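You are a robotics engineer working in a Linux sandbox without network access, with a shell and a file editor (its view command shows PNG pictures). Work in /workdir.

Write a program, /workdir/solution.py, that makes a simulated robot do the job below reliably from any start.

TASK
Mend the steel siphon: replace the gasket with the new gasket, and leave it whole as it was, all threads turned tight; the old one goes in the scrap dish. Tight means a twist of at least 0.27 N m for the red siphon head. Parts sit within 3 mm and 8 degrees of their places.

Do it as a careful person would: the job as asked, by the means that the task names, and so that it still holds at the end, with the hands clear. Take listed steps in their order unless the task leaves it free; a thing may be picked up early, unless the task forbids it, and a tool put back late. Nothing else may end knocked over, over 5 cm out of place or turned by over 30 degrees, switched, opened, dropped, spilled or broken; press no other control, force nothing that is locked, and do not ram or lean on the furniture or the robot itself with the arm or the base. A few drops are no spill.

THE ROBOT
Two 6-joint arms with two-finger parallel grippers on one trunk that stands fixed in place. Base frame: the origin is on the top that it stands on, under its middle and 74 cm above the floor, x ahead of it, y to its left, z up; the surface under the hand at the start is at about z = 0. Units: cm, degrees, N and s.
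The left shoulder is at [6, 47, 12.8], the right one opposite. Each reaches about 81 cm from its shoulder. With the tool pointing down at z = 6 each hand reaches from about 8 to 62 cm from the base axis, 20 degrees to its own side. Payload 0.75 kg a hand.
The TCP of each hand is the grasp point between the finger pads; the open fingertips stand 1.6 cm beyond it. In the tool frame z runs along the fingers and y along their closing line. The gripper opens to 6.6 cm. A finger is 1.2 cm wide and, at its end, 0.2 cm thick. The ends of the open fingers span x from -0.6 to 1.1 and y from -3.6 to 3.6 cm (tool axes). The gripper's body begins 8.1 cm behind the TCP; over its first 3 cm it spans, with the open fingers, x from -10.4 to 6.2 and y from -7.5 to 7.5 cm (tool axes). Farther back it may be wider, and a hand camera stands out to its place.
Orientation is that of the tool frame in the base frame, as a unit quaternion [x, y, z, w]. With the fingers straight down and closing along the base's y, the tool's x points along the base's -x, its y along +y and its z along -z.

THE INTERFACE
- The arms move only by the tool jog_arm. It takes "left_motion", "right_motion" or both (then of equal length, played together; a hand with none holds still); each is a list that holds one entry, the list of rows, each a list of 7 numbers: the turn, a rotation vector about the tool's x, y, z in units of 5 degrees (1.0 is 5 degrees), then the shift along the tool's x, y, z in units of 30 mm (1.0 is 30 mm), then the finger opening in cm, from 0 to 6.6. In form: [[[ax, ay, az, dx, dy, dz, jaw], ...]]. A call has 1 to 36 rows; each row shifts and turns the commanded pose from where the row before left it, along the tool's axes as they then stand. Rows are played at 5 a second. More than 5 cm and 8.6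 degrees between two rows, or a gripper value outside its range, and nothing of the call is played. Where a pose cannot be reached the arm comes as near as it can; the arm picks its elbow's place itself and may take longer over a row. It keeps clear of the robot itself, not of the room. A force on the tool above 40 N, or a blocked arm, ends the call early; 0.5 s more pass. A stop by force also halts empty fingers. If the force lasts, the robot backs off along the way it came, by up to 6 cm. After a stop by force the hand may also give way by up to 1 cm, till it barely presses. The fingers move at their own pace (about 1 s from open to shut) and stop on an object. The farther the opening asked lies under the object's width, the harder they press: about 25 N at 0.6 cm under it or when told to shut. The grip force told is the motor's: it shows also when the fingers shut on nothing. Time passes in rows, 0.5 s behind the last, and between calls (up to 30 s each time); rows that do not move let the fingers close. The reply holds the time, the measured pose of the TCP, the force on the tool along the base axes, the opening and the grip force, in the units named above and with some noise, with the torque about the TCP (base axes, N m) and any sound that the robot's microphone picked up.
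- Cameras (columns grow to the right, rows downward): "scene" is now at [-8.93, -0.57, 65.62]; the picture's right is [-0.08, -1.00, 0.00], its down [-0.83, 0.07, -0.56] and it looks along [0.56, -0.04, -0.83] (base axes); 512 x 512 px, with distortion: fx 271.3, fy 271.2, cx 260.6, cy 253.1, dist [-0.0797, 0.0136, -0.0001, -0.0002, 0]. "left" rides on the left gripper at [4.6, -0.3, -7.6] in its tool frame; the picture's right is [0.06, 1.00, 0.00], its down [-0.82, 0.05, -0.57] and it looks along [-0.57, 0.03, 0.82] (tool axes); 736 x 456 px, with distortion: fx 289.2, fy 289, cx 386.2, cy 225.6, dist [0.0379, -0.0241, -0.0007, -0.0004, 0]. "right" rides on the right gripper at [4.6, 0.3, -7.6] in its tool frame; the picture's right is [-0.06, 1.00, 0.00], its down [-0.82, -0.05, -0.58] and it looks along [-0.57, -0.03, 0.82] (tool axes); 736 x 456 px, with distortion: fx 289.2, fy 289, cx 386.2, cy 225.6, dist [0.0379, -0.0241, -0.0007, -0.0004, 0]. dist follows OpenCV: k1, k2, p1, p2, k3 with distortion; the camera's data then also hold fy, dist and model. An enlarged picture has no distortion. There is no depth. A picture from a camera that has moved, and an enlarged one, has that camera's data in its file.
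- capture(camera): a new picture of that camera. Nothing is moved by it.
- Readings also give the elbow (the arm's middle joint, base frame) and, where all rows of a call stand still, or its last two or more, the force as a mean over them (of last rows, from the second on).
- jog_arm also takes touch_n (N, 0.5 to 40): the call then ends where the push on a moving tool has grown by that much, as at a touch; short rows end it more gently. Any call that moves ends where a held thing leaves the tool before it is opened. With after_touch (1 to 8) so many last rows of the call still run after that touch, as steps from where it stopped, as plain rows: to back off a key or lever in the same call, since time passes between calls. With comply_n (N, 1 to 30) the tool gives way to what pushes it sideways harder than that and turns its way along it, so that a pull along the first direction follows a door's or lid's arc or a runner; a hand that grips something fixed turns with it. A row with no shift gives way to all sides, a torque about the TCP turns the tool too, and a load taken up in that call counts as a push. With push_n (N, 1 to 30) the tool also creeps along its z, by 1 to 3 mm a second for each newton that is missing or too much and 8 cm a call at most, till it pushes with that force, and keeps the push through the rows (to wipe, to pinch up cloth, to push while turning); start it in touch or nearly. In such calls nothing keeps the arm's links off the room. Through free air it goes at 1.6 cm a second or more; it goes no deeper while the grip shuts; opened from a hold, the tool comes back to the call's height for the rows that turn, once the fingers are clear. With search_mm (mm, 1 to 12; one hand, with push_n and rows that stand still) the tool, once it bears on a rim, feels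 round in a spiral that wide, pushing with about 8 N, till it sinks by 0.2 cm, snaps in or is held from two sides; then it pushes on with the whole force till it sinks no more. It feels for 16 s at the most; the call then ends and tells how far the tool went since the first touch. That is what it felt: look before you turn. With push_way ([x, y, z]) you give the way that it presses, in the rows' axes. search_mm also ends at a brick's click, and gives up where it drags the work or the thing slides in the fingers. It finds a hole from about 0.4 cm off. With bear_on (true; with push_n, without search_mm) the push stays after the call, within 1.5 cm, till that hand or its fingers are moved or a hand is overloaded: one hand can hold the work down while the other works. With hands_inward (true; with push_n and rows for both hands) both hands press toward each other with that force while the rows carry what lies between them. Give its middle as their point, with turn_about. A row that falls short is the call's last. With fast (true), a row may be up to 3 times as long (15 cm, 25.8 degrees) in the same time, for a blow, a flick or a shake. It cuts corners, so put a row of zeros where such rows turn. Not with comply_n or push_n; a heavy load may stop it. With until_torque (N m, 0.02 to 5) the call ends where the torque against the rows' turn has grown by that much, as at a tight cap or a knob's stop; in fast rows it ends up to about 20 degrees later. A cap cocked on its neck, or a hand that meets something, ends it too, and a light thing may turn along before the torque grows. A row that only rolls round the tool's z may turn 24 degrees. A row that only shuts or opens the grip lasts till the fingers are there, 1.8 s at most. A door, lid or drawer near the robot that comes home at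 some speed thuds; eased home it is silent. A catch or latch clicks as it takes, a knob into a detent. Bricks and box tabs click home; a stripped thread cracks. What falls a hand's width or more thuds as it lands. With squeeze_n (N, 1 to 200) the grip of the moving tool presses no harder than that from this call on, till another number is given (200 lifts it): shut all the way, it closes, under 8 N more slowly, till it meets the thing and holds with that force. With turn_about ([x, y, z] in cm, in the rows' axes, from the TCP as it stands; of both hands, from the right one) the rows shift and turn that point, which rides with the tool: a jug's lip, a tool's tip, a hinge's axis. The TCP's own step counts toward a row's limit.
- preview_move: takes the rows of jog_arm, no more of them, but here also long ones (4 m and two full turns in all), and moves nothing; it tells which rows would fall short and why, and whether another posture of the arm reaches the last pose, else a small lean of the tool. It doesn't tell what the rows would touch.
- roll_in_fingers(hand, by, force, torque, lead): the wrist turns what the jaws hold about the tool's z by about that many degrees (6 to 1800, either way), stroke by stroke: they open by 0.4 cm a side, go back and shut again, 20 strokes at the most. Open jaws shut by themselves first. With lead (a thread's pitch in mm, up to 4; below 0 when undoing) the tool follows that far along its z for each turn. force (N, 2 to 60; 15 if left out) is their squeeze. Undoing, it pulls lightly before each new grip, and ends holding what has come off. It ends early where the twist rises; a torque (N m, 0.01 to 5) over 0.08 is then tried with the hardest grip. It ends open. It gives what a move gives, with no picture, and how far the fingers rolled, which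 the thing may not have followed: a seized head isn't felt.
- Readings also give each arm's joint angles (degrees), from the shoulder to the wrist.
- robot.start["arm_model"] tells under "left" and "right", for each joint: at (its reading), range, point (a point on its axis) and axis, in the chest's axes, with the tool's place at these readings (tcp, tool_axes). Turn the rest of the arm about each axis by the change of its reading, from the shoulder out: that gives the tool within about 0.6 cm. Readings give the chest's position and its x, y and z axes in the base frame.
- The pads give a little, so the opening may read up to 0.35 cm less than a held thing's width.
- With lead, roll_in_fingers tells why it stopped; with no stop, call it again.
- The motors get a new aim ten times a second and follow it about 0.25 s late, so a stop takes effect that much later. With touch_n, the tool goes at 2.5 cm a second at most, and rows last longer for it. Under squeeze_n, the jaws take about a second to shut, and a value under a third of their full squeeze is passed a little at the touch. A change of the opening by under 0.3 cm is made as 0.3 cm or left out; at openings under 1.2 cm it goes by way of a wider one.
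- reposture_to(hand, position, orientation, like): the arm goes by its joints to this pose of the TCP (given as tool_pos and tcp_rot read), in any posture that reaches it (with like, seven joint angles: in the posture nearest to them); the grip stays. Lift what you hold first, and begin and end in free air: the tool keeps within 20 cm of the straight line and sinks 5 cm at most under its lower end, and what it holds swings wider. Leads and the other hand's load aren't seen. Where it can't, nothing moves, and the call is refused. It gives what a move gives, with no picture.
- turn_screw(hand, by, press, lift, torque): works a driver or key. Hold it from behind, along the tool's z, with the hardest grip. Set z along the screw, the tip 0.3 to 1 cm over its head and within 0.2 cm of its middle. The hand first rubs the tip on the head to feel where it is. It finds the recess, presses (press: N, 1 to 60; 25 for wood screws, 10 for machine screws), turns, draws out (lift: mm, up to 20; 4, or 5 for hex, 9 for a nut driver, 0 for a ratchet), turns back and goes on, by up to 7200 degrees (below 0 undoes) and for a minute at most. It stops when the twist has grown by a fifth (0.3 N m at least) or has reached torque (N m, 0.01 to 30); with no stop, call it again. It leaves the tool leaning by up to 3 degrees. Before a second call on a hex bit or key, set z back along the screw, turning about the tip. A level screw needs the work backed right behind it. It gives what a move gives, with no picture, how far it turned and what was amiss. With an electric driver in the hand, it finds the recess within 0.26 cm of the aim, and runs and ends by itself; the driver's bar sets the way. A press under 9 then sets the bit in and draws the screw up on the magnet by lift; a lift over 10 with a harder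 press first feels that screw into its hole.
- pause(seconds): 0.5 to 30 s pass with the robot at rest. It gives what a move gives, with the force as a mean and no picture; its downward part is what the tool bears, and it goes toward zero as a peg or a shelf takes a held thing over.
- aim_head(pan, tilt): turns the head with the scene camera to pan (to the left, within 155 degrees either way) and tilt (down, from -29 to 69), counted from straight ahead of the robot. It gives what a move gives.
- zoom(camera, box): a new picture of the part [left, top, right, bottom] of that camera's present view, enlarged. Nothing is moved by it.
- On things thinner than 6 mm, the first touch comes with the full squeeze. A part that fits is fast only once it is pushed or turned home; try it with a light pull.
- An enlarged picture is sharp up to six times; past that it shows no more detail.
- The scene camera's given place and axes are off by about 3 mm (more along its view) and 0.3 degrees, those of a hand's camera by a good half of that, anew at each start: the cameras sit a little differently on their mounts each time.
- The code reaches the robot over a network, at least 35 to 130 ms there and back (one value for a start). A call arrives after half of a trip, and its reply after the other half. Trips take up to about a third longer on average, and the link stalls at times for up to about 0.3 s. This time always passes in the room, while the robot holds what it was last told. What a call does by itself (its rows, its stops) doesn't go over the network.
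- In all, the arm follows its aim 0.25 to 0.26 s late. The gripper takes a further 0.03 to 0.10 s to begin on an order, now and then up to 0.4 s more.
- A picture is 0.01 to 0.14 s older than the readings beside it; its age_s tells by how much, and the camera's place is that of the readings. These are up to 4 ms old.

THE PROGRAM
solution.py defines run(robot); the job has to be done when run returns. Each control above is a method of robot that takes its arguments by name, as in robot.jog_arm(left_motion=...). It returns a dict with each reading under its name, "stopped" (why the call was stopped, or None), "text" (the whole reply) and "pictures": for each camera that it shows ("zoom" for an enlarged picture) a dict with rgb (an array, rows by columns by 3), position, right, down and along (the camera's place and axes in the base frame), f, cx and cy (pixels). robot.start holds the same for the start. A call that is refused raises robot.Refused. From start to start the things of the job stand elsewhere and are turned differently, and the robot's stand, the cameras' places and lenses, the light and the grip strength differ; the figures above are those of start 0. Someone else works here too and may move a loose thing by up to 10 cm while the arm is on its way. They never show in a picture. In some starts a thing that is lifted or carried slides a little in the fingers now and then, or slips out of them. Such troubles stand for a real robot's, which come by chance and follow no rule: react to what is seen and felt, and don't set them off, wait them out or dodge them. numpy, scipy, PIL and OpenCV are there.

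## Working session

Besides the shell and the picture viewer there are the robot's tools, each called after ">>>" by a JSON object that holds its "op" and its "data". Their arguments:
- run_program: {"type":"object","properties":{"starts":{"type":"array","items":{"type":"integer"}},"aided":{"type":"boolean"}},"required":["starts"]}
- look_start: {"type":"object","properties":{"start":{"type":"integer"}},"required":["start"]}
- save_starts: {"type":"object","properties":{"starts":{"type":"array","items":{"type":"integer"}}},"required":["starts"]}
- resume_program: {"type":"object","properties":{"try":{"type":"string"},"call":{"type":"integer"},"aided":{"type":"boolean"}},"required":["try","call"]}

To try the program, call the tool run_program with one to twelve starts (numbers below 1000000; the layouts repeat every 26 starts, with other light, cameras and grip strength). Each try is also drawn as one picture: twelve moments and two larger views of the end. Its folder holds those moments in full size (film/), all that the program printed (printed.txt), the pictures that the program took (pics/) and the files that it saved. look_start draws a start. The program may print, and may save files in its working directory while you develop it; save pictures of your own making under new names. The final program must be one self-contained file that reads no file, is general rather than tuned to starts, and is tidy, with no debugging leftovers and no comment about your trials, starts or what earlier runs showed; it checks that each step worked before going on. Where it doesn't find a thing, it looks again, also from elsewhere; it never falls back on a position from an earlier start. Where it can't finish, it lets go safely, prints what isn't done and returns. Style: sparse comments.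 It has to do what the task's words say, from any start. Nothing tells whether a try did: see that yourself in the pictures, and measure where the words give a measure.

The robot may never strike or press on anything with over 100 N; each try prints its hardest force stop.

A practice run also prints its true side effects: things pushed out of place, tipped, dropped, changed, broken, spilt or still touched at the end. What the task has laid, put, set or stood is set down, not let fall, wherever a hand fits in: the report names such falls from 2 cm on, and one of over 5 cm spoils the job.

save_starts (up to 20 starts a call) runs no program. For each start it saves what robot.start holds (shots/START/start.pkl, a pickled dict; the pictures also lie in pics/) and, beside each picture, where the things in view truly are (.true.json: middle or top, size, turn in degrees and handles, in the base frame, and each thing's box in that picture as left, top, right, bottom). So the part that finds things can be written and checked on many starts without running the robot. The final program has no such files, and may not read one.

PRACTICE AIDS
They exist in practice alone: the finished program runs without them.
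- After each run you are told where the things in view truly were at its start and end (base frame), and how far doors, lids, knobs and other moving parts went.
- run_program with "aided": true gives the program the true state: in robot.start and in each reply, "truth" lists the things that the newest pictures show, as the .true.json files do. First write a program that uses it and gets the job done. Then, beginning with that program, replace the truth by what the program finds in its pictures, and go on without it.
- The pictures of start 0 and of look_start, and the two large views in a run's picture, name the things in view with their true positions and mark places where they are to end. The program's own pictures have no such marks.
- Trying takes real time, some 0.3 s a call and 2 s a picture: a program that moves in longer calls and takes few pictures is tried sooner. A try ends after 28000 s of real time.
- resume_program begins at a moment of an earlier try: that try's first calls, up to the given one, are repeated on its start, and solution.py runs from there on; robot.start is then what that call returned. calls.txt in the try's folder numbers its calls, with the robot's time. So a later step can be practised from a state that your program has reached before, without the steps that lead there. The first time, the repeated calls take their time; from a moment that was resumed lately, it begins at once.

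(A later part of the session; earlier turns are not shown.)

```bash
cd /workdir && cat src/c_shapes.py src/d_world.py
```

```text
def gasket_shape(stuff):
    return Lathe((0, 0, stuff), (1.08, 0, stuff), (1.25, 0.7, stuff), (1.85, 0.7, stuff), (1.85, 1.6, stuff),
                 (0.66, 1.6, 'hole'), (0.55, 1.45, 'hole'), (0.55, 0.1, 'hole'), (0, 0.1))


BOTTLE = [Lathe((0, 0, 'black'), (5.5, 0, 'black'), (5.5, 1.33, 'black'), (5.22, 1.5, 'steel'), (5.22, 12.3, 'steel'),
                (4.9, 13.6, 'steel'), (4.0, 14.8, 'steel'), (2.6, 16.0, 'steel'), (1.85, 16.6, 'steel'),
                (1.85, 18.5, 'steel'), (1.3, 18.5, 'black'), (1.3, 15, 'black'), (0, 15))]
HEAD = [Lathe((2.1, 0, 'vague'), (2.6, 0, 'red'), (2.6, 3.0, 'red'), (1.8, 4.4, 'red'), (1.8, 7.0, 'red'),
              (1.4, 7.4, 'red'), (0, 7.4)),
        Hull('grey', ([1.17], [-0.7, 0.7], [7.0, 7.55]), ([5.94], [-0.7, 0.7], [5.9, 6.22])),
        Hull('steel', ([-1.7, -4.6], [-0.52, 0.52], [5.07, 5.43]), ([-1.7, -4.6], [-0.2, 0.2], [4.78, 5.72])),
        Hull('vague', ([-4.6], [-0.6, 0.6], [4.5, 5.9]), ([-5.8], [-0.6, 0.6], [5.6]), ([-7.1], [-0.6, 0.6], [3, 4.4]))]
TUBE = [Lathe((0, -15, 'white'), (0.5, -15, 'white'), (0.5, 0, 'white'), (1.8, 0, 'white'), (1.8, 0.9, 'white'),
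              (1.02, 0.9, 'brass'), (1.02, 2.2, 'brass'), (0.75, 2.2, 'vague'), (0.8, 4.4, 'vague'), (0, 4.4))]
STAND = [Lathe((0, 0, 'wood'), (4.45, 0, 'wood'), (4.45, 1.2, 'wood'), (1.5, 1.2, 'wood'), (1.5, 7.5, 'wood'), (0, 7.5))]
DISH = [Hull('blue', ([-6.5, 6.5], [-4.1, 4.1], [2.5]), ([-5.6, 5.6], [-5, 5], [2.5]),
             ([-6.25, 6.25], [-3.85, 3.85], [0]), ([-5.35, 5.35], [-4.75, 4.75], [0]), hollow=True)]
MAST = [Lathe((0, 0, 'vague'), (5.1, 0, 'vague'), (5.1, 5.5, 'vague'), (4.2, 6, 'vague'), (3.5, 10.5, 'vague'), (0, 10.5)),
        Hull('vague', ([-2.5, 2.3], [-2, 2], [9]), ([-18, -8], [-2.2, 2.2], [33]))]
ARM_BASE = Lathe((0, 0, 'vague'), (11, 0, 'vague'), (11, 2.5, 'vague'), (6.5, 2.5, 'vague'), (6.5, 18, 'vague'), (0, 18))

# A finger in the tool's frame, with its pad at y = 0, and the blocks of the gripper's body.
FINGER_TIP = Hull('black', ([-0.18, 0.80], [0, 0.2], [1.67]), ([-0.80, 1.84], [0, 0.65], [-2]))
FINGER_ROOT = Hull('vague', ([-1.0, 2.05], [-0.1, 0.95], [-1.7]), ([-2, 4], [-0.1, 5], [-6]))
FINGER_BULK = Hull('vague', ([-0.35, 0.95], [-0.12, 0.4], [1.85]), ([-0.95, 2.1], [-0.12, 1.2], [-2]),
                   ([-2.8, 3.2], [-0.12, 3.2], [-5]), ([-3, 3], [-0.12, 4.2], [-7.4]))
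GRIPPER = [Hull('vague', block) for block in (([-2.8, 2.8], [-7.5, 7.5], [-10.7, -8.1]), ([0, 6.2], [-1.5, 1.5], [-9.6, -7.3]),
                                              ([-11.3, -3], [-2.3, 2.3], [-14.6, -10.7]), ([-3.3, 3.3], [-3.3, 3.3], [-23, -10.7]))]
LINK = Hull('vague', ([-3.2, 3.2], [-3.2, 3.2], [0, 32]))

RIM, SEAT, FLANGE, HEAD_TIGHT, HEAD_LOOSE = 18.5, 17.8, 19.4, 17.27, 18.17  # heights on the bottle
LABEL = 100  # degrees of the bottle's girth
PITCH, THREAD = 0.3, 1080  # cm a turn, and degrees from tight to free


def fingers(gap, shape):
    return [(shape, np.array([0, side * gap / 2, 0]), np.diag([1.0, side, 1.0])) for side in (-1, 1)]


def surface(bodies):
    """Points on the surfaces of some bodies."""
    return np.vstack([shape.surface() @ axes.T + p for shape, p, axes in bodies])


class Thing:
    """A thing with its pose on the table, on another thing or in a hand."""

    def __init__(self, name, shapes, patch=None, yaws=(0,), width=0.0):
        self.name, self.shapes, self.patch, self.yaws, self.width = name, shapes, patch, yaws, width
        self.on, self.p, self.R, self.squash = None, None, EYE, EYE
        self.round = len(yaws) == 1

    def frame(self, changes=()):
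        """Its pose in the base frame, with `changes` made to it and to what carries it."""
        p, R = self.p, self.R
        if self in changes:
            p, R = p + changes[self][:3], turn(changes[self][3:]) @ R
        if self.on is None:
            return p, R
        origin, axes = self.on.frame(changes)
        return origin + axes @ p, axes @ R

    def adopt(self, change):
        self.p, self.R = self.p + change[:3], turn(change[3:]) @ self.R

    def bodies(self, changes=()):
        p, R = self.frame(changes)
        return [(shape, p, R @ self.squash) for shape in self.shapes]

    def put(self, on, p, yaw=0.0):
        self.on, self.p, self.R, self.squash = on, np.array(p, float), turn(UP * yaw), EYE

    def play(self, distance):
        """How far its place and turn on the table may be off, in cm and degrees."""
        return distance, distance, 0, 0, 0, 0 if self.round else 15 * distance

    @property
    def at(self):
        return self.frame()[0]

    @property
    def yaw(self):
        return heading(self.frame()[1][:, 0])


LOOSE, STEADY = 1.0, 0.3  # how far a thing on the table may be from where it was seen
SCENE = (0.2,) * 6
TRAVEL_HEIGHT = 31.0
LEVEL_WRIST = (-80, -35)  # forearm roll and wrist bend for a level hand with its camera on top


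class World:
    """Knows where the things are, measures them in pictures and finds free ways between them."""

    def __init__(self, robot):
        self.link = Link(robot)
        self.left, self.right = self.arms = self.link.arms
        self.bottle = Thing('bottle', BOTTLE, ('blue', 0, 5, 50))
        self.head = Thing('head', HEAD, ('red', 4, 12, 50), range(0, 360, 30), width=5.1)
        self.tube = Thing('dip tube', TUBE, width=3.5)
        self.old = Thing('old gasket', [gasket_shape('grey')], ('grey', 1.2, 4, 20), width=3.2)
        self.new = Thing('new gasket', [gasket_shape('red')], ('red', 1.2, 4, 20), width=3.2)
        self.stand = Thing('tube stand', STAND, ('wood', 2, 30, 120))
        self.dish = Thing('scrap dish', DISH, ('blue', 1.5, 70, 220), range(0, 180, 30))
        self.things = [self.bottle, self.head, self.tube, self.old, self.new, self.stand, self.dish]
        self.fixtures = [(shape, np.zeros(3), EYE) for shape in MAST]
        self.fixtures += [(ARM_BASE, arm.chain.points[0] * FLAT, EYE) for arm in self.arms]
        self.clutter = self.bare = np.zeros((0, 3))
        self.scene = View(robot.start['pictures']['scene'])

    def known(self):
        return [thing for thing in self.things if thing.p is not None]

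    def overview(self, point=None, radius=14):
        """A picture of the scene camera, enlarged around a point if one is given."""
        if point is not None:
            return self.link.picture('scene', self.scene.box(point, radius))
        self.scene = self.link.picture('scene')
        return self.scene

    def match(self, views, things, sought, spreads, reach, guess=np.zeros(6)):
        """Fits the poses in `spreads` to pictures; gives their changes and the worst agreement among the sought.

        The search begins with the first sought thing shifted and turned by `guess`.
        """
        owners = [thing for thing in things for _ in thing.shapes]
        robot = {arm: arm.bodies(arm.q + arm.offsets, arm.gap) for arm in self.arms}
        covers = [[body for arm in self.arms if arm is not view.arm for body in robot[arm]] for view in views]
        guess = np.outer([owner is next(iter(sought)) for owner in spreads], guess)

        def model(x):
            changes = dict(zip(spreads, guess + x.reshape(-1, 6)))
            bodies = [body for thing in things for body in thing.bodies(changes)]
            return [(view.arm.placed(view, changes.get(view.arm, 0)) if view.arm else view.shifted(changes.get(view, np.zeros(6))),
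                     bodies + cover) for view, cover in zip(views, covers)]

        spread = np.concatenate(list(spreads.values()), dtype=float)
        groups = {thing: [k for k, owner in enumerate(owners) if owner is thing] for thing in things}
        x = rough_fit(model, spread, [groups[thing] for thing in things if thing in spreads], reach) if reach else None
        x, agreeing, wanted = fit(model, spread, x=x)
        agreement = min(agreeing[groups[thing]].sum() / max(wanted[groups[thing]].sum(), 14) for thing in sought)
        return dict(zip(spreads, guess + x.reshape(-1, 6))), agreement

    def gauge(self, views, sought, reach=1.0, least=0.55, guesses=(np.zeros(6),)):
        """Measures the sought things (thing: spread), and with them the arms' offsets."""
        spreads = {thing: thing.play(STEADY) for thing in self.known() if thing.on is None}
        spreads.update({thing.on: thing.on.doubt() for thing in sought if thing.on in self.arms})
        for view in views:
            spreads[view.arm or view] = view.arm.doubt() if view.arm else SCENE
        best = None, 0
        for guess in guesses:
            match = self.match(views, self.known(), sought, {**spreads, **sought}, reach, guess)
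            if best[0] is None or match[1] > best[1] + 0.03:
                best = match
            if best[1] > 0.78:
                break
        if best[1] < least:
            raise Miss(f'the {" and the ".join(thing.name for thing in sought)} did not show as expected')
        for owner, change in best[0].items():
            if owner not in views:
                owner.adopt(change)

    def spot(self, thing, view):
        """Looks for a thing all over one picture."""
        before, best = (thing.on, thing.p, thing.R), (0.7, None, None)
        others = [other for other in self.known() if other is not thing]
        places = [thing.p] if thing.on else [p * FLAT for p in (view.arm.placed(view) if view.arm else view).blobs(*thing.patch)]
        for p in places:
            if thing.on is None and not self.plausible(p, [other for other in others if other.on is None]):
                continue
            for yaw in thing.yaws:
                thing.put(thing.on, p, yaw)
                spreads = {thing: (0, 0, 0, 0, 0, 15), view: SCENE} if thing.on else {thing: thing.play(LOOSE)}
                changes, agreement = self.match([view], [thing] + others, [thing], spreads, 0 if thing.on else 2.5)
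                if agreement > best[0]:
                    thing.adopt(changes[thing])
                    best = agreement, thing.p, thing.R
        thing.on, thing.p, thing.R = before if best[1] is None else (thing.on, *best[1:])
        return best[1] is not None

    def plausible(self, p, others):
        near = min(norm((p - arm.chain.shoulder) * FLAT) for arm in self.arms) < 72
        bare = not np.any(np.linalg.norm(self.clutter - p, axis=1) < 2)
        return near and bare and p[0] > -12 and all(norm(p - other.p) > 3.2 for other in others if other is not self.dish)

    def viewpoints(self):
        yield self.overview()
        idle = [arm for arm in self.arms if not arm.held]
        for arm in idle:
            self.rest(arm)
        yield self.overview()
        if self.bottle.p is not None:
            yield self.overview(self.bottle.p, 25)
        for arm in idle:
            inward = -np.sign(arm.chain.shoulder[1])
            for distance, azimuth in ((42, 45), (42, 75), (26, 75), (26, 30)):
                p = arm.chain.shoulder * FLAT + distance * toward(inward * azimuth) + UP * TRAVEL_HEIGHT
                with suppress(Miss):
                    self.travel(arm, self.plan(arm, [(p, tool_axes(inward * azimuth))]))
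                    yield arm.look()
            self.rest(arm)

    def find(self, thing):
        """Looks for a thing with the scene camera, and then from above with the hands' cameras."""
        for view in self.viewpoints():
            if self.spot(thing, view):
                if view.arm:
                    self.rest(view.arm)
                return
        raise Miss(f'the {thing.name} was not found')

    def look_round(self):
        """Notes what has been moved on the table; gives the things that were seen."""
        view, seen = self.overview(), []
        for thing in self.known():
            if thing.on is None:
                agreement = self.match([view], self.known(), [thing], {thing: thing.play(STEADY), view: SCENE}, 0)[1]
                if agreement > 0.7 or self.spot(thing, view):
                    seen.append(thing)
        return seen

    def label_heading(self):
        """Which way the bottle's label faces; a hand may hide one end of it."""
        view = self.overview(self.bottle.p + UP * 8)
        changes, _ = self.match([view], self.known(), [self.bottle], {view: (0.4,) * 6}, 1.5)
        view = view.shifted(changes[view])
        angles = heading(view.p - self.bottle.p) + np.arange(-70, 71)
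        points = [[self.bottle.p + 5.22 * toward(angle) + UP * z for z in np.arange(5, 10, 0.25)] for angle in angles]
        u, v = np.clip(view.project(points).round().astype(int), 0, view.size - 1).T
        blue, seen = view.mask('blue')[v, u].mean(0) > 0.25, view.mask('black')[v, u].mean(0) < 0.3
        middles = np.arange(angles[0] - 30, angles[-1] + 30)
        misfit = ((abs(angles - middles[:, None]) < LABEL / 2) != blue) @ seen.astype(int)
        best = middles[misfit <= misfit.min() + 1]
        if (blue & seen).sum() < 20 or np.ptp(best) > 12:
            raise Miss("the bottle's label did not show")
        return best.mean()

    def bottle_lifted(self):
        view = self.overview(self.bottle.p + UP * 8)
        changes, _ = self.match([view], self.known(), [self.bottle], {self.bottle: (0.15, 0.15, 2, 0, 0, 0)}, 2.0)
        return changes[self.bottle][2]

    def map_table(self, view):
        """Notes where the table is seen to be bare, and where something stands that is not among the known things."""
        light, block = view.smooth.mean(2), lambda size: np.ones((size, size), np.uint8)
        dark = (view.smooth / view.table).max(2) < 0.5
        robot = cv2.dilate(cv2.morphologyEx(dark.astype(np.uint8), cv2.MORPH_OPEN, block(7)), block(17)) > 0
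        edges = cv2.erode(light, block(5)) < 0.72 * cv2.dilate(light, block(5))
        lines = light < 0.87 * cv2.morphologyEx(light, cv2.MORPH_CLOSE, block(7))
        edges, lines = (cv2.dilate(mask.astype(np.uint8), block(7)) > 0 for mask in (edges, lines))
        cells = np.mgrid[-12:66:1.5, -66:72:1.5, 0:1].reshape(3, -1).T
        uv = view.project(cells)
        bodies = [body for thing in self.known() for body in thing.bodies()]
        near = np.vstack([np.zeros(2)] + [size * toward(angle)[:2] for size in (5, 9) for angle in range(0, 360, 45)])
        u, v = np.clip(uv.round().astype(int), 0, view.size - 1).T
        unseen = robot[v, u] | ~view.shows(uv) | np.any([stuff_at(view, bodies, uv + d)[0] != '' for d in near], axis=0)
        self.clutter, self.bare = cells[lines[v, u] & ~unseen], cells[~edges[v, u] & ~unseen]

    def obstacles(self, arm, ignored=()):
        """Points on everything that an arm has to keep clear of."""
        other = self.right if arm is self.left else self.left
        bodies = self.fixtures + other.bodies(other.q + other.offsets, other.gap)
        bodies += [body for thing in self.known() if thing not in ignored and thing.on is not arm for body in thing.bodies()]
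        return np.vstack([surface(bodies)] + [self.clutter + UP * z for z in (2, 8, 14, 20, 26)])

    @staticmethod
    def clearance(arm, q, gap, points):
        bodies = arm.bodies(q, gap)[:-1]
        over_table = min((shape.corners @ axes.T + p)[:, 2].min() for shape, p, axes in bodies[2:])
        points = points[np.linalg.norm(points - bodies[0][1], axis=1) < 45]
        return min(over_table + 0.5, *(shape.distance((points - p) @ axes) for shape, p, axes in bodies))

    def plan(self, arm, poses, ignored=(), gap=OPEN, watched=None, least=0.8):
        """The true joint angles for the best of some poses: roomy, upright, and leaving a point in the scene camera's view."""
        points, ranked, best = self.obstacles(arm, ignored), [], (-np.inf, None)
        for p, R in poses:
            q = arm.chain.posture(p, R)
            if q is None or q[4] < 15 or abs(q[5]) > 135:
                continue
            cost = abs(q[5]) / 120 + abs(q[3]) / 60 + 5 * np.sqrt(max(1 + R[2, 2], 0))
            if watched is not None:
                uv = self.scene.project([watched + 2 * toward(angle) + UP * z for angle in range(0, 360, 60) for z in (-2, 0, 2)])
                cost += 4 * np.mean(stuff_at(self.scene, arm.bodies(arm.backed(q, 2), gap), uv)[0] != '')
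            room = self.clearance(arm, q, gap, points)
            if room > least:
                ranked.append((min(room, 3.5) - cost, cost, q))
        for score, cost, q in sorted(ranked, key=lambda entry: -entry[0]):
            if score <= best[0]:
                break
            above = arm.backed(q, 6)
            way = [q, arm.backed(q, 3)] + [arm.raised(above, z) for z in np.linspace(0, TRAVEL_HEIGHT, 8)]
            room = min(self.clearance(arm, step, gap, points) for step in way)
            if room > least and min(room, 3.5) - cost > best[0]:
                best = min(room, 3.5) - cost, q
        if best[1] is None:
            raise Miss(f'the {arm.side} hand has no free way to its goal')
        return best[1]

    def free_places(self, arm, takers, room):
        """Bare places on the table, those with most room and in easy reach of the takers first."""
        cells = self.bare[(self.bare[:, 0] > 3) & (abs(self.bare[:, 1]) < 50)]
        free = KDTree(self.obstacles(arm)[:, :2][self.obstacles(arm)[:, 2] < 19]).query(cells[:, :2])[0]
        score = np.minimum(free, room)
        for taker in takers:
            distance = np.linalg.norm((cells - taker.chain.shoulder) * FLAT, axis=1)
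            easy = 42 if len(takers) == 1 else 52
            score -= (0.4 if taker is arm else 0.2) * np.maximum(distance - easy, 0) + 0.4 * np.maximum(28 - distance, 0)
        score -= 0.02 * np.linalg.norm(cells - self.bottle.p, axis=1) + 100 * (free < 0.55 * room)
        for _ in range(12):
            if score.max() < -50:
                break
            place = cells[np.argmax(score)]
            yield place
            score[np.linalg.norm(cells - place, axis=1) < 3.5] = -100

    def travel(self, arm, q):
        """Goes up, over everything and down to the true joint angles q."""
        start, end = arm.raised(arm.aim + arm.offsets, TRAVEL_HEIGHT), arm.raised(q, TRAVEL_HEIGHT)
        arm.line(*arm.chain.pose(start))
        if start[4] * end[4] < 0:
            arm.swing(self.folded(arm, start[4] < 0) - arm.offsets)
            arm.reposture(self.folded(arm, end[4] < 0) - arm.offsets)
        arm.swing(end - arm.offsets)
        arm.line(*arm.chain.pose(q))

    @staticmethod
    def folded(arm, level=False):
        """The arm's place of rest ahead of its shoulder, with the hand pointing down or level."""
        p = arm.chain.shoulder * FLAT + UP * 34
        if level:
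            return arm.chain.posture(p + 38 * toward(15), tool_axes(40, 15, 180), LEVEL_WRIST)
        return arm.chain.posture(p + 24 * toward(0), tool_axes(0))

    def rest(self, arm):
        q = self.folded(arm)
        if np.abs(q - arm.aim - arm.offsets).max() > 10:
            self.travel(arm, q)
```

```bash
cd /workdir && cat src/e_job.py
```

```text
PINCH = np.array([0.33, 0, 1.3])  # the place on the pads that takes a gasket's flange
CONE, SKIRT = 5.0, 2.8  # heights of the grips on the head, for turning and for carrying
FIRM, TIGHT = 0.3, 0.5  # N m beyond the drag of the free thread; a weak grip slips between the two
ON_THREAD = (0, 0, 0.1, 0, 0, 10)
IN_NECK = (0.03, 0.03, 0.1, 0, 0, 0)
GASKET_IN_HAND = (0.25, 0.05, 0.25, 3, 5, 0)
TUBE_IN_HAND = (0.2, 0.05, 0.2, 0, 4, 2)
HEAD_IN_HAND = (0.2, 0.05, 0.3, 1, 3, 4)
ALL_ROUND = np.outer(sorted(range(-168, 181, 12), key=abs), np.eye(6)[5])
SLID = np.outer([0, 0.4, 0.8, -0.4, 1.3, -0.8], np.eye(6)[2])
SLID_OR_TURNED = np.vstack([SLID, ALL_ROUND[1:7]])
NARROW = 5.2  # an opening for a gasket in a tight place


class Job(World):
    def __init__(self, robot):
        super().__init__(robot)
        self.undone, self.drag, self.retightened = 0.0, [], False
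        self.mark = self.first_mark = None  # how the tight head is turned against the bottle's label

    def steps(self):
        return [('finding the parts', self.survey), ('taking the head off', self.take_head_off),
                ('lifting the dip tube out', self.lift_tube), ('taking the old gasket out', self.take_old_gasket),
                ('fitting the new gasket', self.fit_new_gasket), ('putting the dip tube back', self.return_tube),
                ('putting the head on', self.put_head_on), ('tightening the head', self.tighten),
                ('putting the old gasket in the dish', self.scrap_old_gasket)]

    def survey(self):
        for arm in self.arms:
            arm.reposture(arm.q)
            arm.calibrate_camera()
        for arm in self.arms:
            self.rest(arm)
        self.link.call('aim_head', pan=8, tilt=60)
        self.head.put(self.bottle, UP * HEAD_TIGHT)
        view = self.overview()
        for thing in (self.bottle, self.head, self.dish, self.stand, self.new):
            if not self.spot(thing, view) and thing is not self.stand:
                self.find(thing)
        self.map_table(view)

    # Taking and setting down

    def grasp_pose(self, thing, R):
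        if thing is self.head:
            return thing.at + UP * SKIRT, R
        return thing.at + UP * (1.2 + 0.4 * norm(R[:2, 2])) - R @ PINCH, R

    def plan_grasp(self, arm, thing, ignored=()):
        """The best posture for a grasp, from ever wider choices."""
        if thing is self.head:
            # One way round lets the wrist set the head on the bottle as it stood.
            side = 180 * (abs(wrap(self.first_mark + self.label_heading() - arm.azimuth(self.bottle.p))) > 90)
            across = thing.yaw + side + np.array([0, -12, 12, -24, 24])
            choices = [(across[:1], [0]), (across, [0]), (across + 180, [0]), (np.r_[across, across + 180], range(-20, 21, 5))]
        elif thing.on:
            choices = [(range(0, 360, 15), [0])]
        else:
            choices = [(range(0, 360, 15), range(-30, 31, 15)), (range(0, 360, 5), range(-35, 36, 5))]
        for least, (azimuths, tilts) in [(0.8, choice) for choice in choices[:3]] + [(0.25, choices[-1])]:
            poses = [self.grasp_pose(thing, tool_axes(azimuth, 90 - tilt)) for azimuth in azimuths for tilt in tilts]
            with suppress(Miss):
                return self.plan(arm, poses, (thing, *ignored), self.opening(thing), least=least)
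        raise Miss(f'the {arm.side} hand cannot get at the {thing.name}')

    def opening(self, thing):
        return OPEN if thing is self.head or thing.on else NARROW

    def grasp(self, arm, thing, ignored=()):
        """Comes down on a thing, measuring it twice on the way, and shuts the fingers on it."""
        big = thing is self.head
        q = self.plan_grasp(arm, thing, ignored)
        R, planned = arm.chain.pose(q)[1], thing.at
        arm.grip(self.opening(thing))
        self.travel(arm, arm.backed(q, 10 if big else 6))
        for distance, reach in ((8 if big else 2.5, 3), (0, 1)):
            arm.settle(0.1)
            yaw = thing.yaw
            if big:
                self.gauge([arm.look()], {thing: thing.play(LOOSE)}, reach, 0.7, ALL_ROUND)
            else:
                self.gauge([arm.look()], {thing: IN_NECK if thing.on else thing.play(LOOSE)}, reach)
            if norm(thing.at - planned) > 2.5 or abs(wrap(thing.yaw - yaw)) > 20:
                raise Miss(f'the {thing.name} has been moved')
            p, R = self.grasp_pose(thing, turn(UP * (thing.yaw - yaw)) @ R)
            arm.line(p - distance * R[:, 2], R, speed=5)
        arm.settle()
        self.shut(arm, thing, 200 if big else 18)
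        arm.hold(thing)
        if not big:
            thing.squash = np.diag([1.04, (arm.gap + 0.1) / 3.7, 1])

    @staticmethod
    def shut(arm, thing, squeeze=200):
        arm.grip(0, squeeze)
        if not -0.6 < arm.gap - thing.width < 0.3:
            gap = arm.gap
            arm.release()
            arm.back(3)
            raise Miss(f'the fingers shut to {gap:.1f} cm, not on the {thing.name}')

    def locate(self, thing):
        if thing.p is None or thing not in self.look_round():
            self.find(thing)

    def retrieve(self, thing, height):
        """Looks for a thing that has slipped: first at its place on the bottle, then on the table."""
        if thing.p is None:
            self.rest(self.right if thing is self.tube else self.left)
            self.look_round()
            thing.put(self.bottle, UP * height)
            if not self.spot(thing, self.overview(self.bottle.p + UP * 12, 14)):
                thing.on = thing.p = None
                self.find(thing)

    def pick(self, arm, thing):
        if arm.held is not thing:
            self.locate(thing)
            self.grasp(arm, thing)
            arm.back(6)

    def plan_carry(self, arm, place, yaws=range(0, 360, 15), **options):
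        return self.plan(arm, [arm.carrying(place, yaw) for yaw in yaws], **options)

    @staticmethod
    def yaw_at(arm, q):
        """How the held thing is turned at the true joint angles q."""
        return heading(arm.chain.pose(q)[1] @ arm.held.R[:, 0])

    def set_down(self, arm, place, q):
        thing, yaw = arm.held, self.yaw_at(arm, q)
        self.travel(arm, arm.backed(q, 6))
        arm.settle(0.1)
        spread, guesses = (HEAD_IN_HAND, SLID_OR_TURNED) if thing is self.head else (GASKET_IN_HAND, SLID)
        self.gauge([arm.look(), self.overview(place)], {thing: spread}, 1, 0.5, guesses)
        arm.line(*arm.carrying(place + UP * 1.2, yaw), speed=5)
        if not arm.lower(3):
            raise Miss(f'the {thing.name} did not meet the table')
        thing.put(None, thing.at * FLAT + UP * place[2], thing.yaw)
        arm.release()
        arm.back(8)

    def park(self, arm, takers):
        """Sets the held thing down where the takers can get it again."""
        thing = arm.held
        self.look_round()
        for place in self.free_places(arm, takers, 13 if thing is self.head else 9):
            with suppress(Miss):
                q = self.plan_carry(arm, place)
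                standing = copy(thing)
                standing.put(None, place)
                for taker in set(takers) - {arm}:
                    self.plan(taker, [self.grasp_pose(standing, tool_axes(azimuth)) for azimuth in range(0, 360, 15)])
                break
        else:
            raise Miss(f'there is no free place for the {thing.name}')
        self.set_down(arm, place, q)

    # The thread

    def gauge_head(self, way):
        """Measures from above how far the head is undone; gives the hand's heading that leaves most to turn that way."""
        arm, head = self.left, self.head
        head.p = UP * np.clip(HEAD_TIGHT + PITCH * self.undone / 360, HEAD_TIGHT, HEAD_LOOSE)
        azimuth = arm.azimuth(head.at)
        for reach in (4, 1.5) if arm.doubt()[0] > 0.2 * MISREADING[0] else (1.5,):
            facing = azimuth + way * (wrap(way * (head.yaw - azimuth) + 35, 180) - 35)
            p = head.at + UP * 11.5
            self.travel(arm, self.plan(arm, [(p, arm.leaned(p, tool_axes(facing)))]))
            arm.settle(0.1)
            self.gauge([arm.look()], {head: ON_THREAD}, reach, 0.7, ALL_ROUND)
        turned = head.yaw - self.label_heading()
        if self.mark is None:
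            self.mark = self.first_mark = turned
        self.undone += wrap(turned - self.mark - self.undone)
        return facing + wrap(head.yaw - facing, 180)

    def seize_head(self, way, height):
        """Grips the head across its lever for turning it that way (1 undoes); gives how far the wrist can then turn."""
        arm, head = self.left, self.head
        facing = self.gauge_head(way)
        for above in (8.5, height):
            p = head.at + UP * above
            arm.line(p, arm.leaned(p, tool_axes(facing)), speed=6)
        arm.settle()
        self.shut(arm, head)
        return 100 - way * wrap(facing - arm.azimuth(head.at))

    def turn_head(self, degrees):
        self.left.roll(degrees)
        self.head.R = turn(UP * degrees) @ self.head.R
        self.undone += degrees

    def leave_head(self):
        self.left.press(0)
        self.left.release()
        self.left.back(6.5)

    def take_head_off(self):
        """The bottle stands loose, so the hand presses it on the table whenever it turns the head."""
        arm, head = self.left, self.head
        self.look_round()
        self.retrieve(head, HEAD_LOOSE)
        if head.on is self.bottle:
            for _ in range(12):
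                if self.undone > THREAD + 5:
                    break
                stroke = min(self.seize_head(1, CONE), THREAD + 15 - self.undone)
                arm.press(20 if self.undone < 40 else 14)
                self.turn_head(stroke)
                self.leave_head()
            self.seize_head(1, SKIRT)
            start = arm.at[2]
            arm.step(UP * 0.3, speed=2)
            self.turn_head(15)
            arm.step(UP * 0.9, speed=2, rest=2)
            if arm.at[2] < start + 0.6:
                arm.step(-UP * 1.2, speed=2)
                self.leave_head()
                raise Miss('the head is still on its thread')
            arm.step(UP * 1.3, speed=2)
            head.p = head.p + UP * (arm.at[2] - start)
            arm.hold(head)
            if self.tube.p is None:
                self.tube.put(self.bottle, UP * FLANGE)
                self.old.put(self.bottle, UP * SEAT)
            arm.back(7, speed=4)
        if arm.held:
            self.park(arm, [arm])
        self.rest(arm)
        self.locate(head)

    def put_head_on(self):
        """The thread takes where the head is set down, so it is set down turned as it stood when tight."""
        arm, head = self.left, self.head
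        self.retrieve(head, HEAD_LOOSE)
        if head.on is self.bottle:
            self.mark, self.undone = head.yaw - self.label_heading(), THREAD
            return
        self.pick(arm, head)
        self.watch()
        hover, label = self.bottle.p + UP * (FLANGE + 5.2), self.label_heading()
        ways = {'ignored': (self.bottle, self.tube, self.new), 'gap': arm.gap, 'watched': hover - 2 * UP}
        try:
            q = self.plan_carry(arm, hover, [self.first_mark + label], **ways)
        except Miss:
            q = self.plan_carry(arm, hover, **ways)
        yaw = self.yaw_at(arm, q)
        self.travel(arm, arm.raised(q, FLANGE + 9))
        for height in (FLANGE + 5.2, FLANGE + 2.0, FLANGE + 1.3):
            arm.settle()
            views = [arm.look(), self.closeup(self.right, hover - 2 * UP, 7), self.overview(hover - 2 * UP, 9)]
            self.gauge(views, {head: HEAD_IN_HAND, self.tube: IN_NECK}, 1.2, 0.55, SLID_OR_TURNED)
            arm.line(*arm.carrying(self.bottle.p + UP * height, yaw), speed=3)
        arm.settle()
        arm.line(*arm.carrying(self.bottle.p + UP * HEAD_LOOSE, yaw), speed=2, rest=2)
        if arm.lag() < 1.2:
            arm.press(9)
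        if arm.lag() > 0.6:
            arm.press(0)
            arm.back(7, speed=4)
            raise Miss('the head did not go over the dip tube')
        stroke = 100 + (arm.aim + arm.offsets)[5]
        poses = [arm.carrying(self.bottle.p + UP * HEAD_LOOSE, yaw - stroke * k / 3) for k in (1, 2, 3)]
        self.mark, self.undone, arm.held = yaw - label, THREAD - stroke, None
        head.put(self.bottle, UP * HEAD_LOOSE, yaw - stroke)
        for pose in poses:
            arm.line(*pose)
        self.leave_head()

    def tighten(self):
        arm = self.left
        self.rest(self.right)
        self.look_round()
        for _ in range(12):
            stroke = self.seize_head(-1, CONE)
            arm.press(20 if self.undone < stroke + 40 else 14)
            twist, firm = 0.0, 0
            while stroke > 1 and firm < 4:
                degrees = min(stroke, 4 if twist > 0.12 else np.clip(self.undone - 35, 6, 65))
                self.turn_head(-degrees)
                stroke -= degrees
                if self.undone > 60 or not self.drag:
                    self.drag.append(arm.twist())
                twist = arm.twist() - np.median(self.drag)
                firm += 4 if twist > TIGHT else twist > FIRM
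            self.leave_head()
            if firm >= 4:
                break
        else:
            raise Miss('the head did not come tight')
        self.gauge_head(-1)
        if self.undone > 100:
            self.take_head_off()
            self.put_head_on()
            raise Miss('the head jammed on its thread and was put on anew')
        if self.undone > 8 and not self.retightened:
            self.retightened = True
            raise Miss('the head is short of its tight place')
        self.rest(arm)

    # The dip tube, with its valve and spring

    def closeup(self, arm, point, radius):
        return arm.look(arm.camera.carried(*arm.frame()).box(point, radius))

    def level_pose(self, short, height):
        """The right hand level, pointing at the bottle's axis from that far off."""
        R = tool_axes(self.right.azimuth(self.bottle.p) + 25, 15, 180)
        return self.bottle.p + UP * height - short * R[:, 2], R

    def go_level(self, p, R):
        q = self.right.chain.posture(p, R, LEVEL_WRIST)
        if q is None:
            raise Miss('the right hand cannot reach the bottle')
        self.travel(self.right, q)

    def watch(self):
        self.go_level(*self.level_pose(15, 23.5))

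    def lift_tube(self):
        arm, tube = self.right, self.tube
        self.retrieve(tube, FLANGE)
        if arm.held is not tube:
            self.look_round()
            arm.grip(OPEN)
            self.go_level(*self.level_pose(9, FLANGE + 1))
            for short, reach in ((4, 4), (0.5, 1)):
                arm.settle(0.1)
                self.gauge([arm.look()], {tube: IN_NECK}, reach)
                arm.line(*self.level_pose(short, FLANGE + 0.75), speed=4)
            arm.settle()
            self.shut(arm, tube)
            arm.hold(tube)
            arm.step(UP * 1.5, speed=3)
        arm.step(UP * (FLANGE + 17.5 - tube.at[2]), speed=5)
        self.gauge([arm.look(), self.overview(self.bottle.p + UP * 25)], {tube: TUBE_IN_HAND, self.old: IN_NECK}, least=0.4)
        arm.swing(arm.aim - 40 * np.eye(6)[0], speed=15)

    def return_tube(self):
        arm, tube = self.right, self.tube
        self.rest(self.left)
        self.retrieve(tube, FLANGE)
        if tube.on is self.bottle:
            return
        self.look_round()
        R = self.level_pose(0, 0)[1]
        yaw = heading(R @ tube.R[:, 0])
        top = self.bottle.p + UP * (FLANGE + 15)
        q = arm.chain.posture(*arm.carrying(top + UP * 2.5, yaw), LEVEL_WRIST)
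        if q is None:
            raise Miss('the right hand cannot reach the bottle')
        arm.swing(q - arm.offsets, speed=15)
        for attempt in range(5):
            arm.settle()
            views = [arm.look(), self.overview(self.bottle.p + UP * 26, 12)]
            self.gauge(views, {tube: TUBE_IN_HAND, self.new: IN_NECK}, 1.0 if attempt == 0 else 0, 0.45)
            p, R = tube.frame()
            if attempt and norm((p - 15 * R[:, 2] - self.new.at) * FLAT) < 0.1:
                break
            arm.line(*arm.carrying(self.bottle.p + UP * (FLANGE + 15.5), yaw), speed=3)
        for depth in (0.3, 1.0, 2.5):
            arm.line(*arm.carrying(self.bottle.p + UP * (FLANGE + 15 - depth), yaw), speed=2, rest=1)
            if arm.lag() > 0.4:
                arm.step(UP * (depth + 2), speed=3)
                raise Miss('the dip tube missed the hole')
        arm.line(*arm.carrying(self.bottle.p + UP * (FLANGE + 1), yaw), speed=4)
        arm.lower(1.6)
        tube.put(self.bottle, UP * FLANGE)
        arm.release()
        arm.back(6)
        self.gauge([arm.look()], {tube: (0.05, 0.05, 0.4, 0, 0, 0)})

    # The gaskets

    def take_old_gasket(self):
        arm, old = self.left, self.old
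        self.retrieve(old, SEAT)
        if old.on is self.bottle:
            self.look_round()
            self.grasp(arm, old, [self.bottle])
            start = arm.at[2]
            for _ in range(14):
                arm.step(UP * (0.4 + arm.lag()), speed=2)
                arm.wiggle(16)
                if arm.at[2] > start + 0.9:
                    break
            else:
                old.put(self.bottle, UP * SEAT)
                arm.release()
                raise Miss('the old gasket did not come out')
            arm.back(5)
        if arm.held:
            self.park(arm, self.arms)

    def fit_new_gasket(self):
        arm, new = self.left, self.new
        self.retrieve(new, SEAT + 0.3)
        if new.on is not self.bottle:
            self.pick(arm, new)
            rim = self.bottle.p + UP * RIM
            q = self.plan_carry(arm, rim + UP, gap=arm.gap, watched=rim)
            yaw = self.yaw_at(arm, q)
            aside = -2.5 * unit((arm.chain.pose(q)[1] @ arm.camera.p + 0.01 * arm.chain.pose(q)[1][:, 0]) * FLAT)
            self.travel(arm, arm.chain.solve(*arm.carrying(rim + 2.5 * UP + aside, yaw), q))
            for reach, height in ((2.5, 0.7), (0, 0.3)):
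                arm.settle()
                self.gauge([arm.look(), self.overview(rim - 7 * UP, 13)], {new: GASKET_IN_HAND, self.bottle: self.bottle.play(STEADY)}, reach, 0.45)
                arm.line(*arm.carrying(self.bottle.p + UP * (RIM + height), yaw), speed=3)
            arm.settle()
            arm.line(*arm.carrying(self.bottle.p + UP * (SEAT - 0.1), yaw), speed=1.5)
            arm.wiggle(8)
            new.put(self.bottle, UP * (SEAT + 0.2))
            arm.release()
            arm.back(4)
        self.seat(new)

    def seat(self, gasket):
        """Presses a gasket home with the fingertips."""
        arm = self.left
        R = arm.chain.pose(self.plan_grasp(arm, gasket, [self.bottle]))[1]
        top = lambda height: self.bottle.p + UP * (FLANGE + height) - R @ [0.3, 0, 1.67]
        self.travel(arm, arm.chain.posture(top(3), R))
        arm.settle(0.1)
        self.gauge([arm.look()], {gasket: (0.1, 0.1, 0.3, 3, 3, 0)})
        arm.grip(2.2)
        arm.line(top(0.9), R, speed=4)
        arm.settle()
        arm.line(top(0), R, speed=2)
        for newtons in range(10, 27, 4):
            arm.press(newtons)
            if norm(arm.told('ft_force')) > 29:
                break
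        arm.press(0)
        arm.back(3)
        arm.grip(OPEN)
        gasket.put(self.bottle, UP * SEAT)
        self.gauge([arm.look(), self.overview(self.bottle.p + UP * 11, 13)], {gasket: (0.03, 0.03, 0.3, 2, 2, 0)})
        if gasket.p[2] > SEAT + 0.3:
            raise Miss('the new gasket is not home')

    def scrap_old_gasket(self):
        arm, old = self.right, self.old
        self.locate(self.dish)
        if old.p is None or norm((old.at - self.dish.p) * FLAT) > 3.5 or arm.held:
            self.pick(arm, old)
            self.locate(self.dish)
            place = self.dish.p + UP * 0.4
            self.set_down(arm, place, self.plan_carry(arm, place, gap=OPEN))
        self.rest(arm)
        self.gauge([self.overview(self.dish.p, 10)], {old: old.play(LOOSE), self.dish: self.dish.play(STEADY)}, least=0.5)
        if norm((old.at - self.dish.p) * FLAT) > 3.5:
            raise Miss('the old gasket is not in the dish')

    # Trouble

    def recover(self):
        """Frees the hands of whatever they were working on, and brings them into open air."""
        for arm in self.arms:
            with suppress(Miss):
                if arm.load.any():
                    arm.press(0)
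                if not arm.held and arm.gap < OPEN - 0.3:
                    arm.release()
                    arm.back(4)
                arm.line(*arm.chain.pose(arm.raised(arm.aim + arm.offsets, TRAVEL_HEIGHT)), speed=6)
                arm.reposture(arm.q)
            arm.gauged_at = None
        for arm in self.arms:
            with suppress(Miss):
                if not arm.held:
                    self.rest(arm)

    def give_up(self):
        if self.left.held:
            with suppress(Miss):
                self.park(self.left, [self.left])
        with suppress(Miss):
            if self.right.held is self.tube:
                self.return_tube()
            elif self.right.held:
                self.park(self.right, [self.right])
        for arm in self.arms:
            with suppress(Miss):
                self.rest(arm)


def run(robot):
    job = Job(robot)
    steps = job.steps()
    for done, (name, step) in enumerate(steps):
        for _ in range(5):
            try:
                step()
                break
            except Miss as miss:
                print(f'While {name}: {miss}.')
                job.recover()
        else:
            job.give_up()
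            print('Not done:', ', '.join(name for name, _ in steps[done:]) + '.')
            return
    print('The gasket is replaced, the head is tight and the old gasket is in the dish.')
```

```bash
cd /workdir && sed -n 365,386p src/a_arm.py; sed -n 1,65p src/b_vis.py; cat dev/g.py dev/t.py dev/sub.py
```

```text
        return False

    def look(self, box=None):
        """A picture of the hand's camera, placed in the tool's frame."""
        taken = self.link.picture(self.side, box)
        R = taken.R.T @ self.mount.R
        self.q = self.chain.solve(taken.p - R @ self.mount.p, R, self.q)
        view = taken.moved(self.camera.p, self.camera.R)
        view.arm, view.q, view.cover = self, self.q, (copy(view), fingers(self.gap, FINGER_BULK))
        return view

    def placed(self, view, change=0.0):
        return view.carried(*self.pose(view.q + change))

    def calibrate_camera(self):
        """Finds how the camera sits on its mount from where it sees the fingertips."""
        view = self.link.picture(self.side).moved(self.mount.p, self.mount.R)
        tips = fingers(self.gap, FINGER_TIP) + fingers(self.gap, FINGER_ROOT)
        x, agreeing, wanted = fit(lambda x: [(view.shifted(x), tips)], [0.2] * 6, (24, 12, 6, 3))
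        if agreeing.sum() < 0.6 * wanted.sum():
            raise Miss(f'the {self.side} camera does not show its fingertips clearly')
        self.camera = view.shifted(x)


# Weights of red, green and blue that make each material bright; at a border the earlier material is sought.
TINTS = {'brass': (0.5, 2.0, -2.5), 'white': (0, 0, 2.0), 'red': (1.5, -1.5, 0), 'black': (-0.5, -0.5, -0.5),
         'hole': (-0.7, -0.7, -0.7), 'wood': (2.5, 0, -2.5), 'blue': (-1.5, 0, 1.5), 'grey': (-0.6, -0.6, -0.6),
         'light': (0.33, 0.34, 0.33)}


class View:
    """A picture with its camera; the rows of R are right, down and along."""

    def __init__(self, picture):
        self.rgb = np.asarray(picture['rgb'])[..., :3]
        self.p = np.array(picture['position'], float)
        self.R = Rotation.from_matrix(np.array([picture[k] for k in ('right', 'down', 'along')], float)).as_matrix()
        self.f = np.array([picture['f'], picture.get('fy', picture['f'])], float)
        self.c = np.array([picture['cx'], picture['cy']], float) - 0.5
        self.dist = np.array(picture.get('dist', np.zeros(5)), float)
        self.size = np.array(self.rgb.shape[1::-1])
        self.smooth = cv2.GaussianBlur(self.rgb.astype(np.float32), (0, 0), 0.8)
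        few = self.smooth[::4, ::4].reshape(-1, 3)
        self.level = max(float(np.percentile(few.max(1), 85)), 40.0)
        self.table = np.median(few[few.max(1) > 0.7 * few.max(1).mean()], axis=0) + 1
        self.channels, self.arm, self.q, self.cover = {}, None, None, None

    def moved(self, p, R):
        view = copy(self)
        view.p, view.R = p, R
        return view

    def shifted(self, x):
        return self.moved(self.p + x[:3], self.R @ turn(x[3:6]).T)

    def seen_from(self, p, R):
        return self.moved((self.p - p) @ R, self.R @ R)

    def carried(self, p, R):
        return self.moved(p + R @ self.p, self.R @ R.T)

    def project(self, points):
        c = (np.asarray(points, float) - self.p) @ self.R.T
        z = np.maximum(c[..., 2], 1e-3)
        x, y = c[..., 0] / z, c[..., 1] / z
        k1, k2, p1, p2, k3 = self.dist
        r2 = np.minimum(x * x + y * y, 3.0)
        g = 1 + r2 * (k1 + r2 * (k2 + r2 * k3))
        u = x * g + 2 * p1 * x * y + p2 * (r2 + 2 * x * x)
        v = y * g + p1 * (r2 + 2 * y * y) + 2 * p2 * x * y
        return np.stack([u, v], -1) * self.f + self.c

    def rays(self, uv):
        K = np.array([[self.f[0], 0, self.c[0]], [0, self.f[1], self.c[1]], [0, 0, 1]])
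        flat = cv2.undistortPoints(np.asarray(uv, float).reshape(-1, 1, 2), K, self.dist).reshape(-1, 2)
        d = np.column_stack([flat, np.ones(len(flat))]) @ self.R
        return d / np.linalg.norm(d, axis=1, keepdims=True)

    def box(self, point, radius):
        """The part of the picture to enlarge for a look at what lies within `radius` of a point."""
        half = self.size * np.clip(radius * self.f[1] / norm(point - self.p) / self.size[1], 1 / 12, 0.5)
        middle = np.clip(self.project(point), half, self.size - half)
        return [int(round(c)) for c in (*(middle - half), *(middle + half))]

    def channel(self, stuff):
        if stuff not in self.channels:
            self.channels[stuff] = self.smooth @ np.array(TINTS[stuff], np.float32) / self.level
"""offline gauge tests: G(name) -> records; job_at(name, rec) -> job, views, sought"""
exec(open('/workdir/dev/t.py').read())
_cache={}
def G(name):
    if name not in _cache:
        _cache.clear(); _cache[name]=(pickle.load(open(f'/workdir/runs/{name}/gauges.pkl','rb')),*rlog(name))
    return _cache[name][0]
def job_at(name,r):
    G(name); _,st,log=_cache[name]
    class Rb: start=st; Refused=KeyError
    j=Job(Rb()); j.link.state.update(r['state']); by={t.name:t for t in j.things}; by.update({a.side:a for a in j.arms}); by[None]=None
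    for t in j.things:
        on,t.p,t.R,t.squash=r['things'][t.name]; t.on=by[on]
    for a,s in zip(j.arms,r['arms']):
        a.offsets,a.q,a.gauged_at,h,a.aim,cp,cR=s; a.held=by[h]; a.camera=a.camera.moved(cp,cR)
    views=[]
    for n,p,R,q,side,gap in r['views']:
        v=pic(log,n).moved(p,R)
        if side: v.arm,v.q,v.cover=by[side],q,(copy(v),fingers(gap,FINGER_BULK))
        views.append(v)
    return j,views,{by[k]:s for k,s in r['sought'].items()}
def spreads_of(j,views,sought):
    sp={t:t.play(STEADY) for t in j.known() if t.on is None}
    sp.update({t.on:t.on.doubt() for t in sought if t.on in j.arms})
    for v in views: sp[v.arm or v]=v.arm.doubt() if v.arm else SCENE
    return {**sp,**sought}
def overlay(j,views,ch,s=1):
    ims=[]
    for v in views:
        pl=v.arm.placed(v,ch.get(v.arm,0)) if v.arm else v.shifted(ch[v])
        b=[x for t in j.known() for x in t.bodies(ch)]+[x for a in j.arms if a is not v.arm for x in a.bodies(a.q+a.offsets,a.gap)]
        ims.append(draw(pl,b,s,3))
    return ims
import json,pickle,glob,sys,time
for _f in sorted(glob.glob('/workdir/src/[a-z]_*.py')): exec(compile(open(_f).read(),_f,'exec'))
from PIL import Image
np.set_printoptions(precision=2,suppress=True,linewidth=200)
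def load(f):
    f=f.rsplit('.',1)[0] if f.endswith(('.png','.json')) else f
    d=json.load(open(f+'.json')); d['rgb']=np.array(Image.open(f+'.png').convert('RGB')); return View(d)
def truth(s):
    return {t['name']:{'centre':t.get('top'),**t} for t in json.load(open(f'/workdir/shots/{s}/pics/000_scene.true.json'))['things']}
def draw(v,bodies,s=2,reach=None,box=None):
    o=Outline(v,bodies)
    im=cv2.resize(v.rgb,None,fx=s,fy=s,interpolation=cv2.INTER_CUBIC)
    for u in (o.uv+0.5)*s-0.5: cv2.circle(im,(int(round(u[0])),int(round(u[1]))),1,(0,255,0),-1)
    if reach:
        for u in (o.seek(reach).uv+0.5)*s-0.5: cv2.circle(im,(int(round(u[0])),int(round(u[1]))),1,(255,0,255),-1)
    if box is not None: im=im[max(0,int(box[1]*s)):int(box[3]*s),max(0,int(box[0]*s)):int(box[2]*s)]
    return im
def grid(ims,out='/workdir/pics/m.png',cols=2):
    W=max(i.shape[1] for i in ims);H=max(i.shape[0] for i in ims)
    M=np.zeros((H*((len(ims)+cols-1)//cols),W*cols,3),np.uint8)
    for j,i in enumerate(ims): M[H*(j//cols):H*(j//cols)+i.shape[0],W*(j%cols):W*(j%cols)+i.shape[1]]=i
    Image.fromarray(M).save(out)
def logged(run):
    return pickle.load(open(glob.glob(f'/workdir/runs/{run:03d}_*/log.pkl')[0],'rb'))
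def pic(log,i):
    return View(list(log[i][2]['pictures'].values())[0])
class Replay:
    """a robot whose state can be set to a moment of a log"""
    Refused=KeyError
    def __init__(s,run): s.start,s.log=logged(run); s.i=0
    def capture(s,**k):
        d={}
        for n,kw,r in s.log[:s.i+1]:
            if not isinstance(r,str): d.update(r)
        return d
    zoom=capture
def dots(im,v,P,s=1,col=(0,255,255)):
    P=P[(P-v.p)@v.R[2]>1]
    for u in (v.project(P)+0.5)*s-0.5:
        if abs(u).max()<5000: cv2.circle(im,(int(round(u[0])),int(round(u[1]))),1,col,-1)
    return im
def replay(run,upto,src=None):
    """runs the run's own solution on its log up to a call; gives the job and the placed views of its gauges"""
    import types,os,io,contextlib
    d=glob.glob(f'/workdir/runs/{run:03d}_*')[0]; text=open(d+'/solution.py').read().split('import time as _time')[0]
    ns={}; exec(text,ns); st,log=logged(run); got={}
    class Stop(BaseException): pass
    class Rb:
        start=st; Refused=KeyError; n=0
        def __getattr__(s,name):
            def call(**k):
                if s.n>=min(upto,len(log)): raise Stop
                assert log[s.n][0]==name,(s.n,name,log[s.n][0]); s.n+=1; r=log[s.n-1][2]
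                if isinstance(r,str): raise KeyError(r)
                return r
            return call
    rb=Rb(); G=ns['World'].gauge; keep={}
    def g(self,views,sought,*a,**k):
        import copy as C
        keep['job']=self; n=rb.n
        snap=lambda: ({t.name:(t.on,None if t.p is None else t.p.copy(),t.R.copy(),t.squash) for t in self.things},[(x.offsets.copy(),x.q.copy(),x.gauged_at,x.held,x.aim) for x in self.arms],dict(self.link.state))
        got[n]=dict(views=views,sought=sought,args=(a,k),before=snap())
        try: return G(self,views,sought,*a,**k)
        finally: got[n]['after']=snap(); got[n]['placed']=[v.arm.placed(v) if v.arm else v for v in views]
    ns['World'].gauge=g
    with contextlib.suppress(Stop,ns['Miss']),contextlib.redirect_stdout(io.StringIO()): ns['run'](rb)
    ns['World'].gauge=G
    return keep['job'],got,ns
def restore(job,snap):
    for t in job.things: t.on,t.p,t.R,t.squash=snap[0][t.name]
    for a,s in zip(job.arms,snap[1]): a.offsets,a.q,a.gauged_at,a.held,a.aim=s
    job.link.state=dict(snap[2])
def rlog(name): return pickle.load(open(f'/workdir/runs/{name}/log.pkl','rb'))
def rows(name,a,b,side='left'):
    log=rlog(name)[1]
    for i in range(a,min(b,len(log))):
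        n,kw,r=log[i]
        if isinstance(r,str): print(i,'REFUSED',r[:150])
        elif side+'_motion' in kw:
            m=np.array(kw[side+'_motion'][0]); print(i,len(m),'rot',(m[:,:3].sum(0)*5).round().astype(int),'sh',(m[:,3:6].sum(0)*3).round(1),'gap',r[side+'_finger_gap'],'F',r[side+'_ft_force'],'Mz',r[side+'_moment'][2],'p',r[side+'_tool_pos'],'STOP'*bool(r['stopped']))
def sub(p,*pairs):
    s=open(p).read()
    for a,b in pairs:
        if isinstance(a,tuple):
            i=s.index(a[0]); assert s.count(a[0])==1,a; j=s.index(a[1],i+1) if a[1] else len(s); s=s[:i]+b+s[j:]
        else:
            assert s.count(a)==1,(p,s.count(a),a); s=s.replace(a,b)
    open(p,'w').write(s)
```

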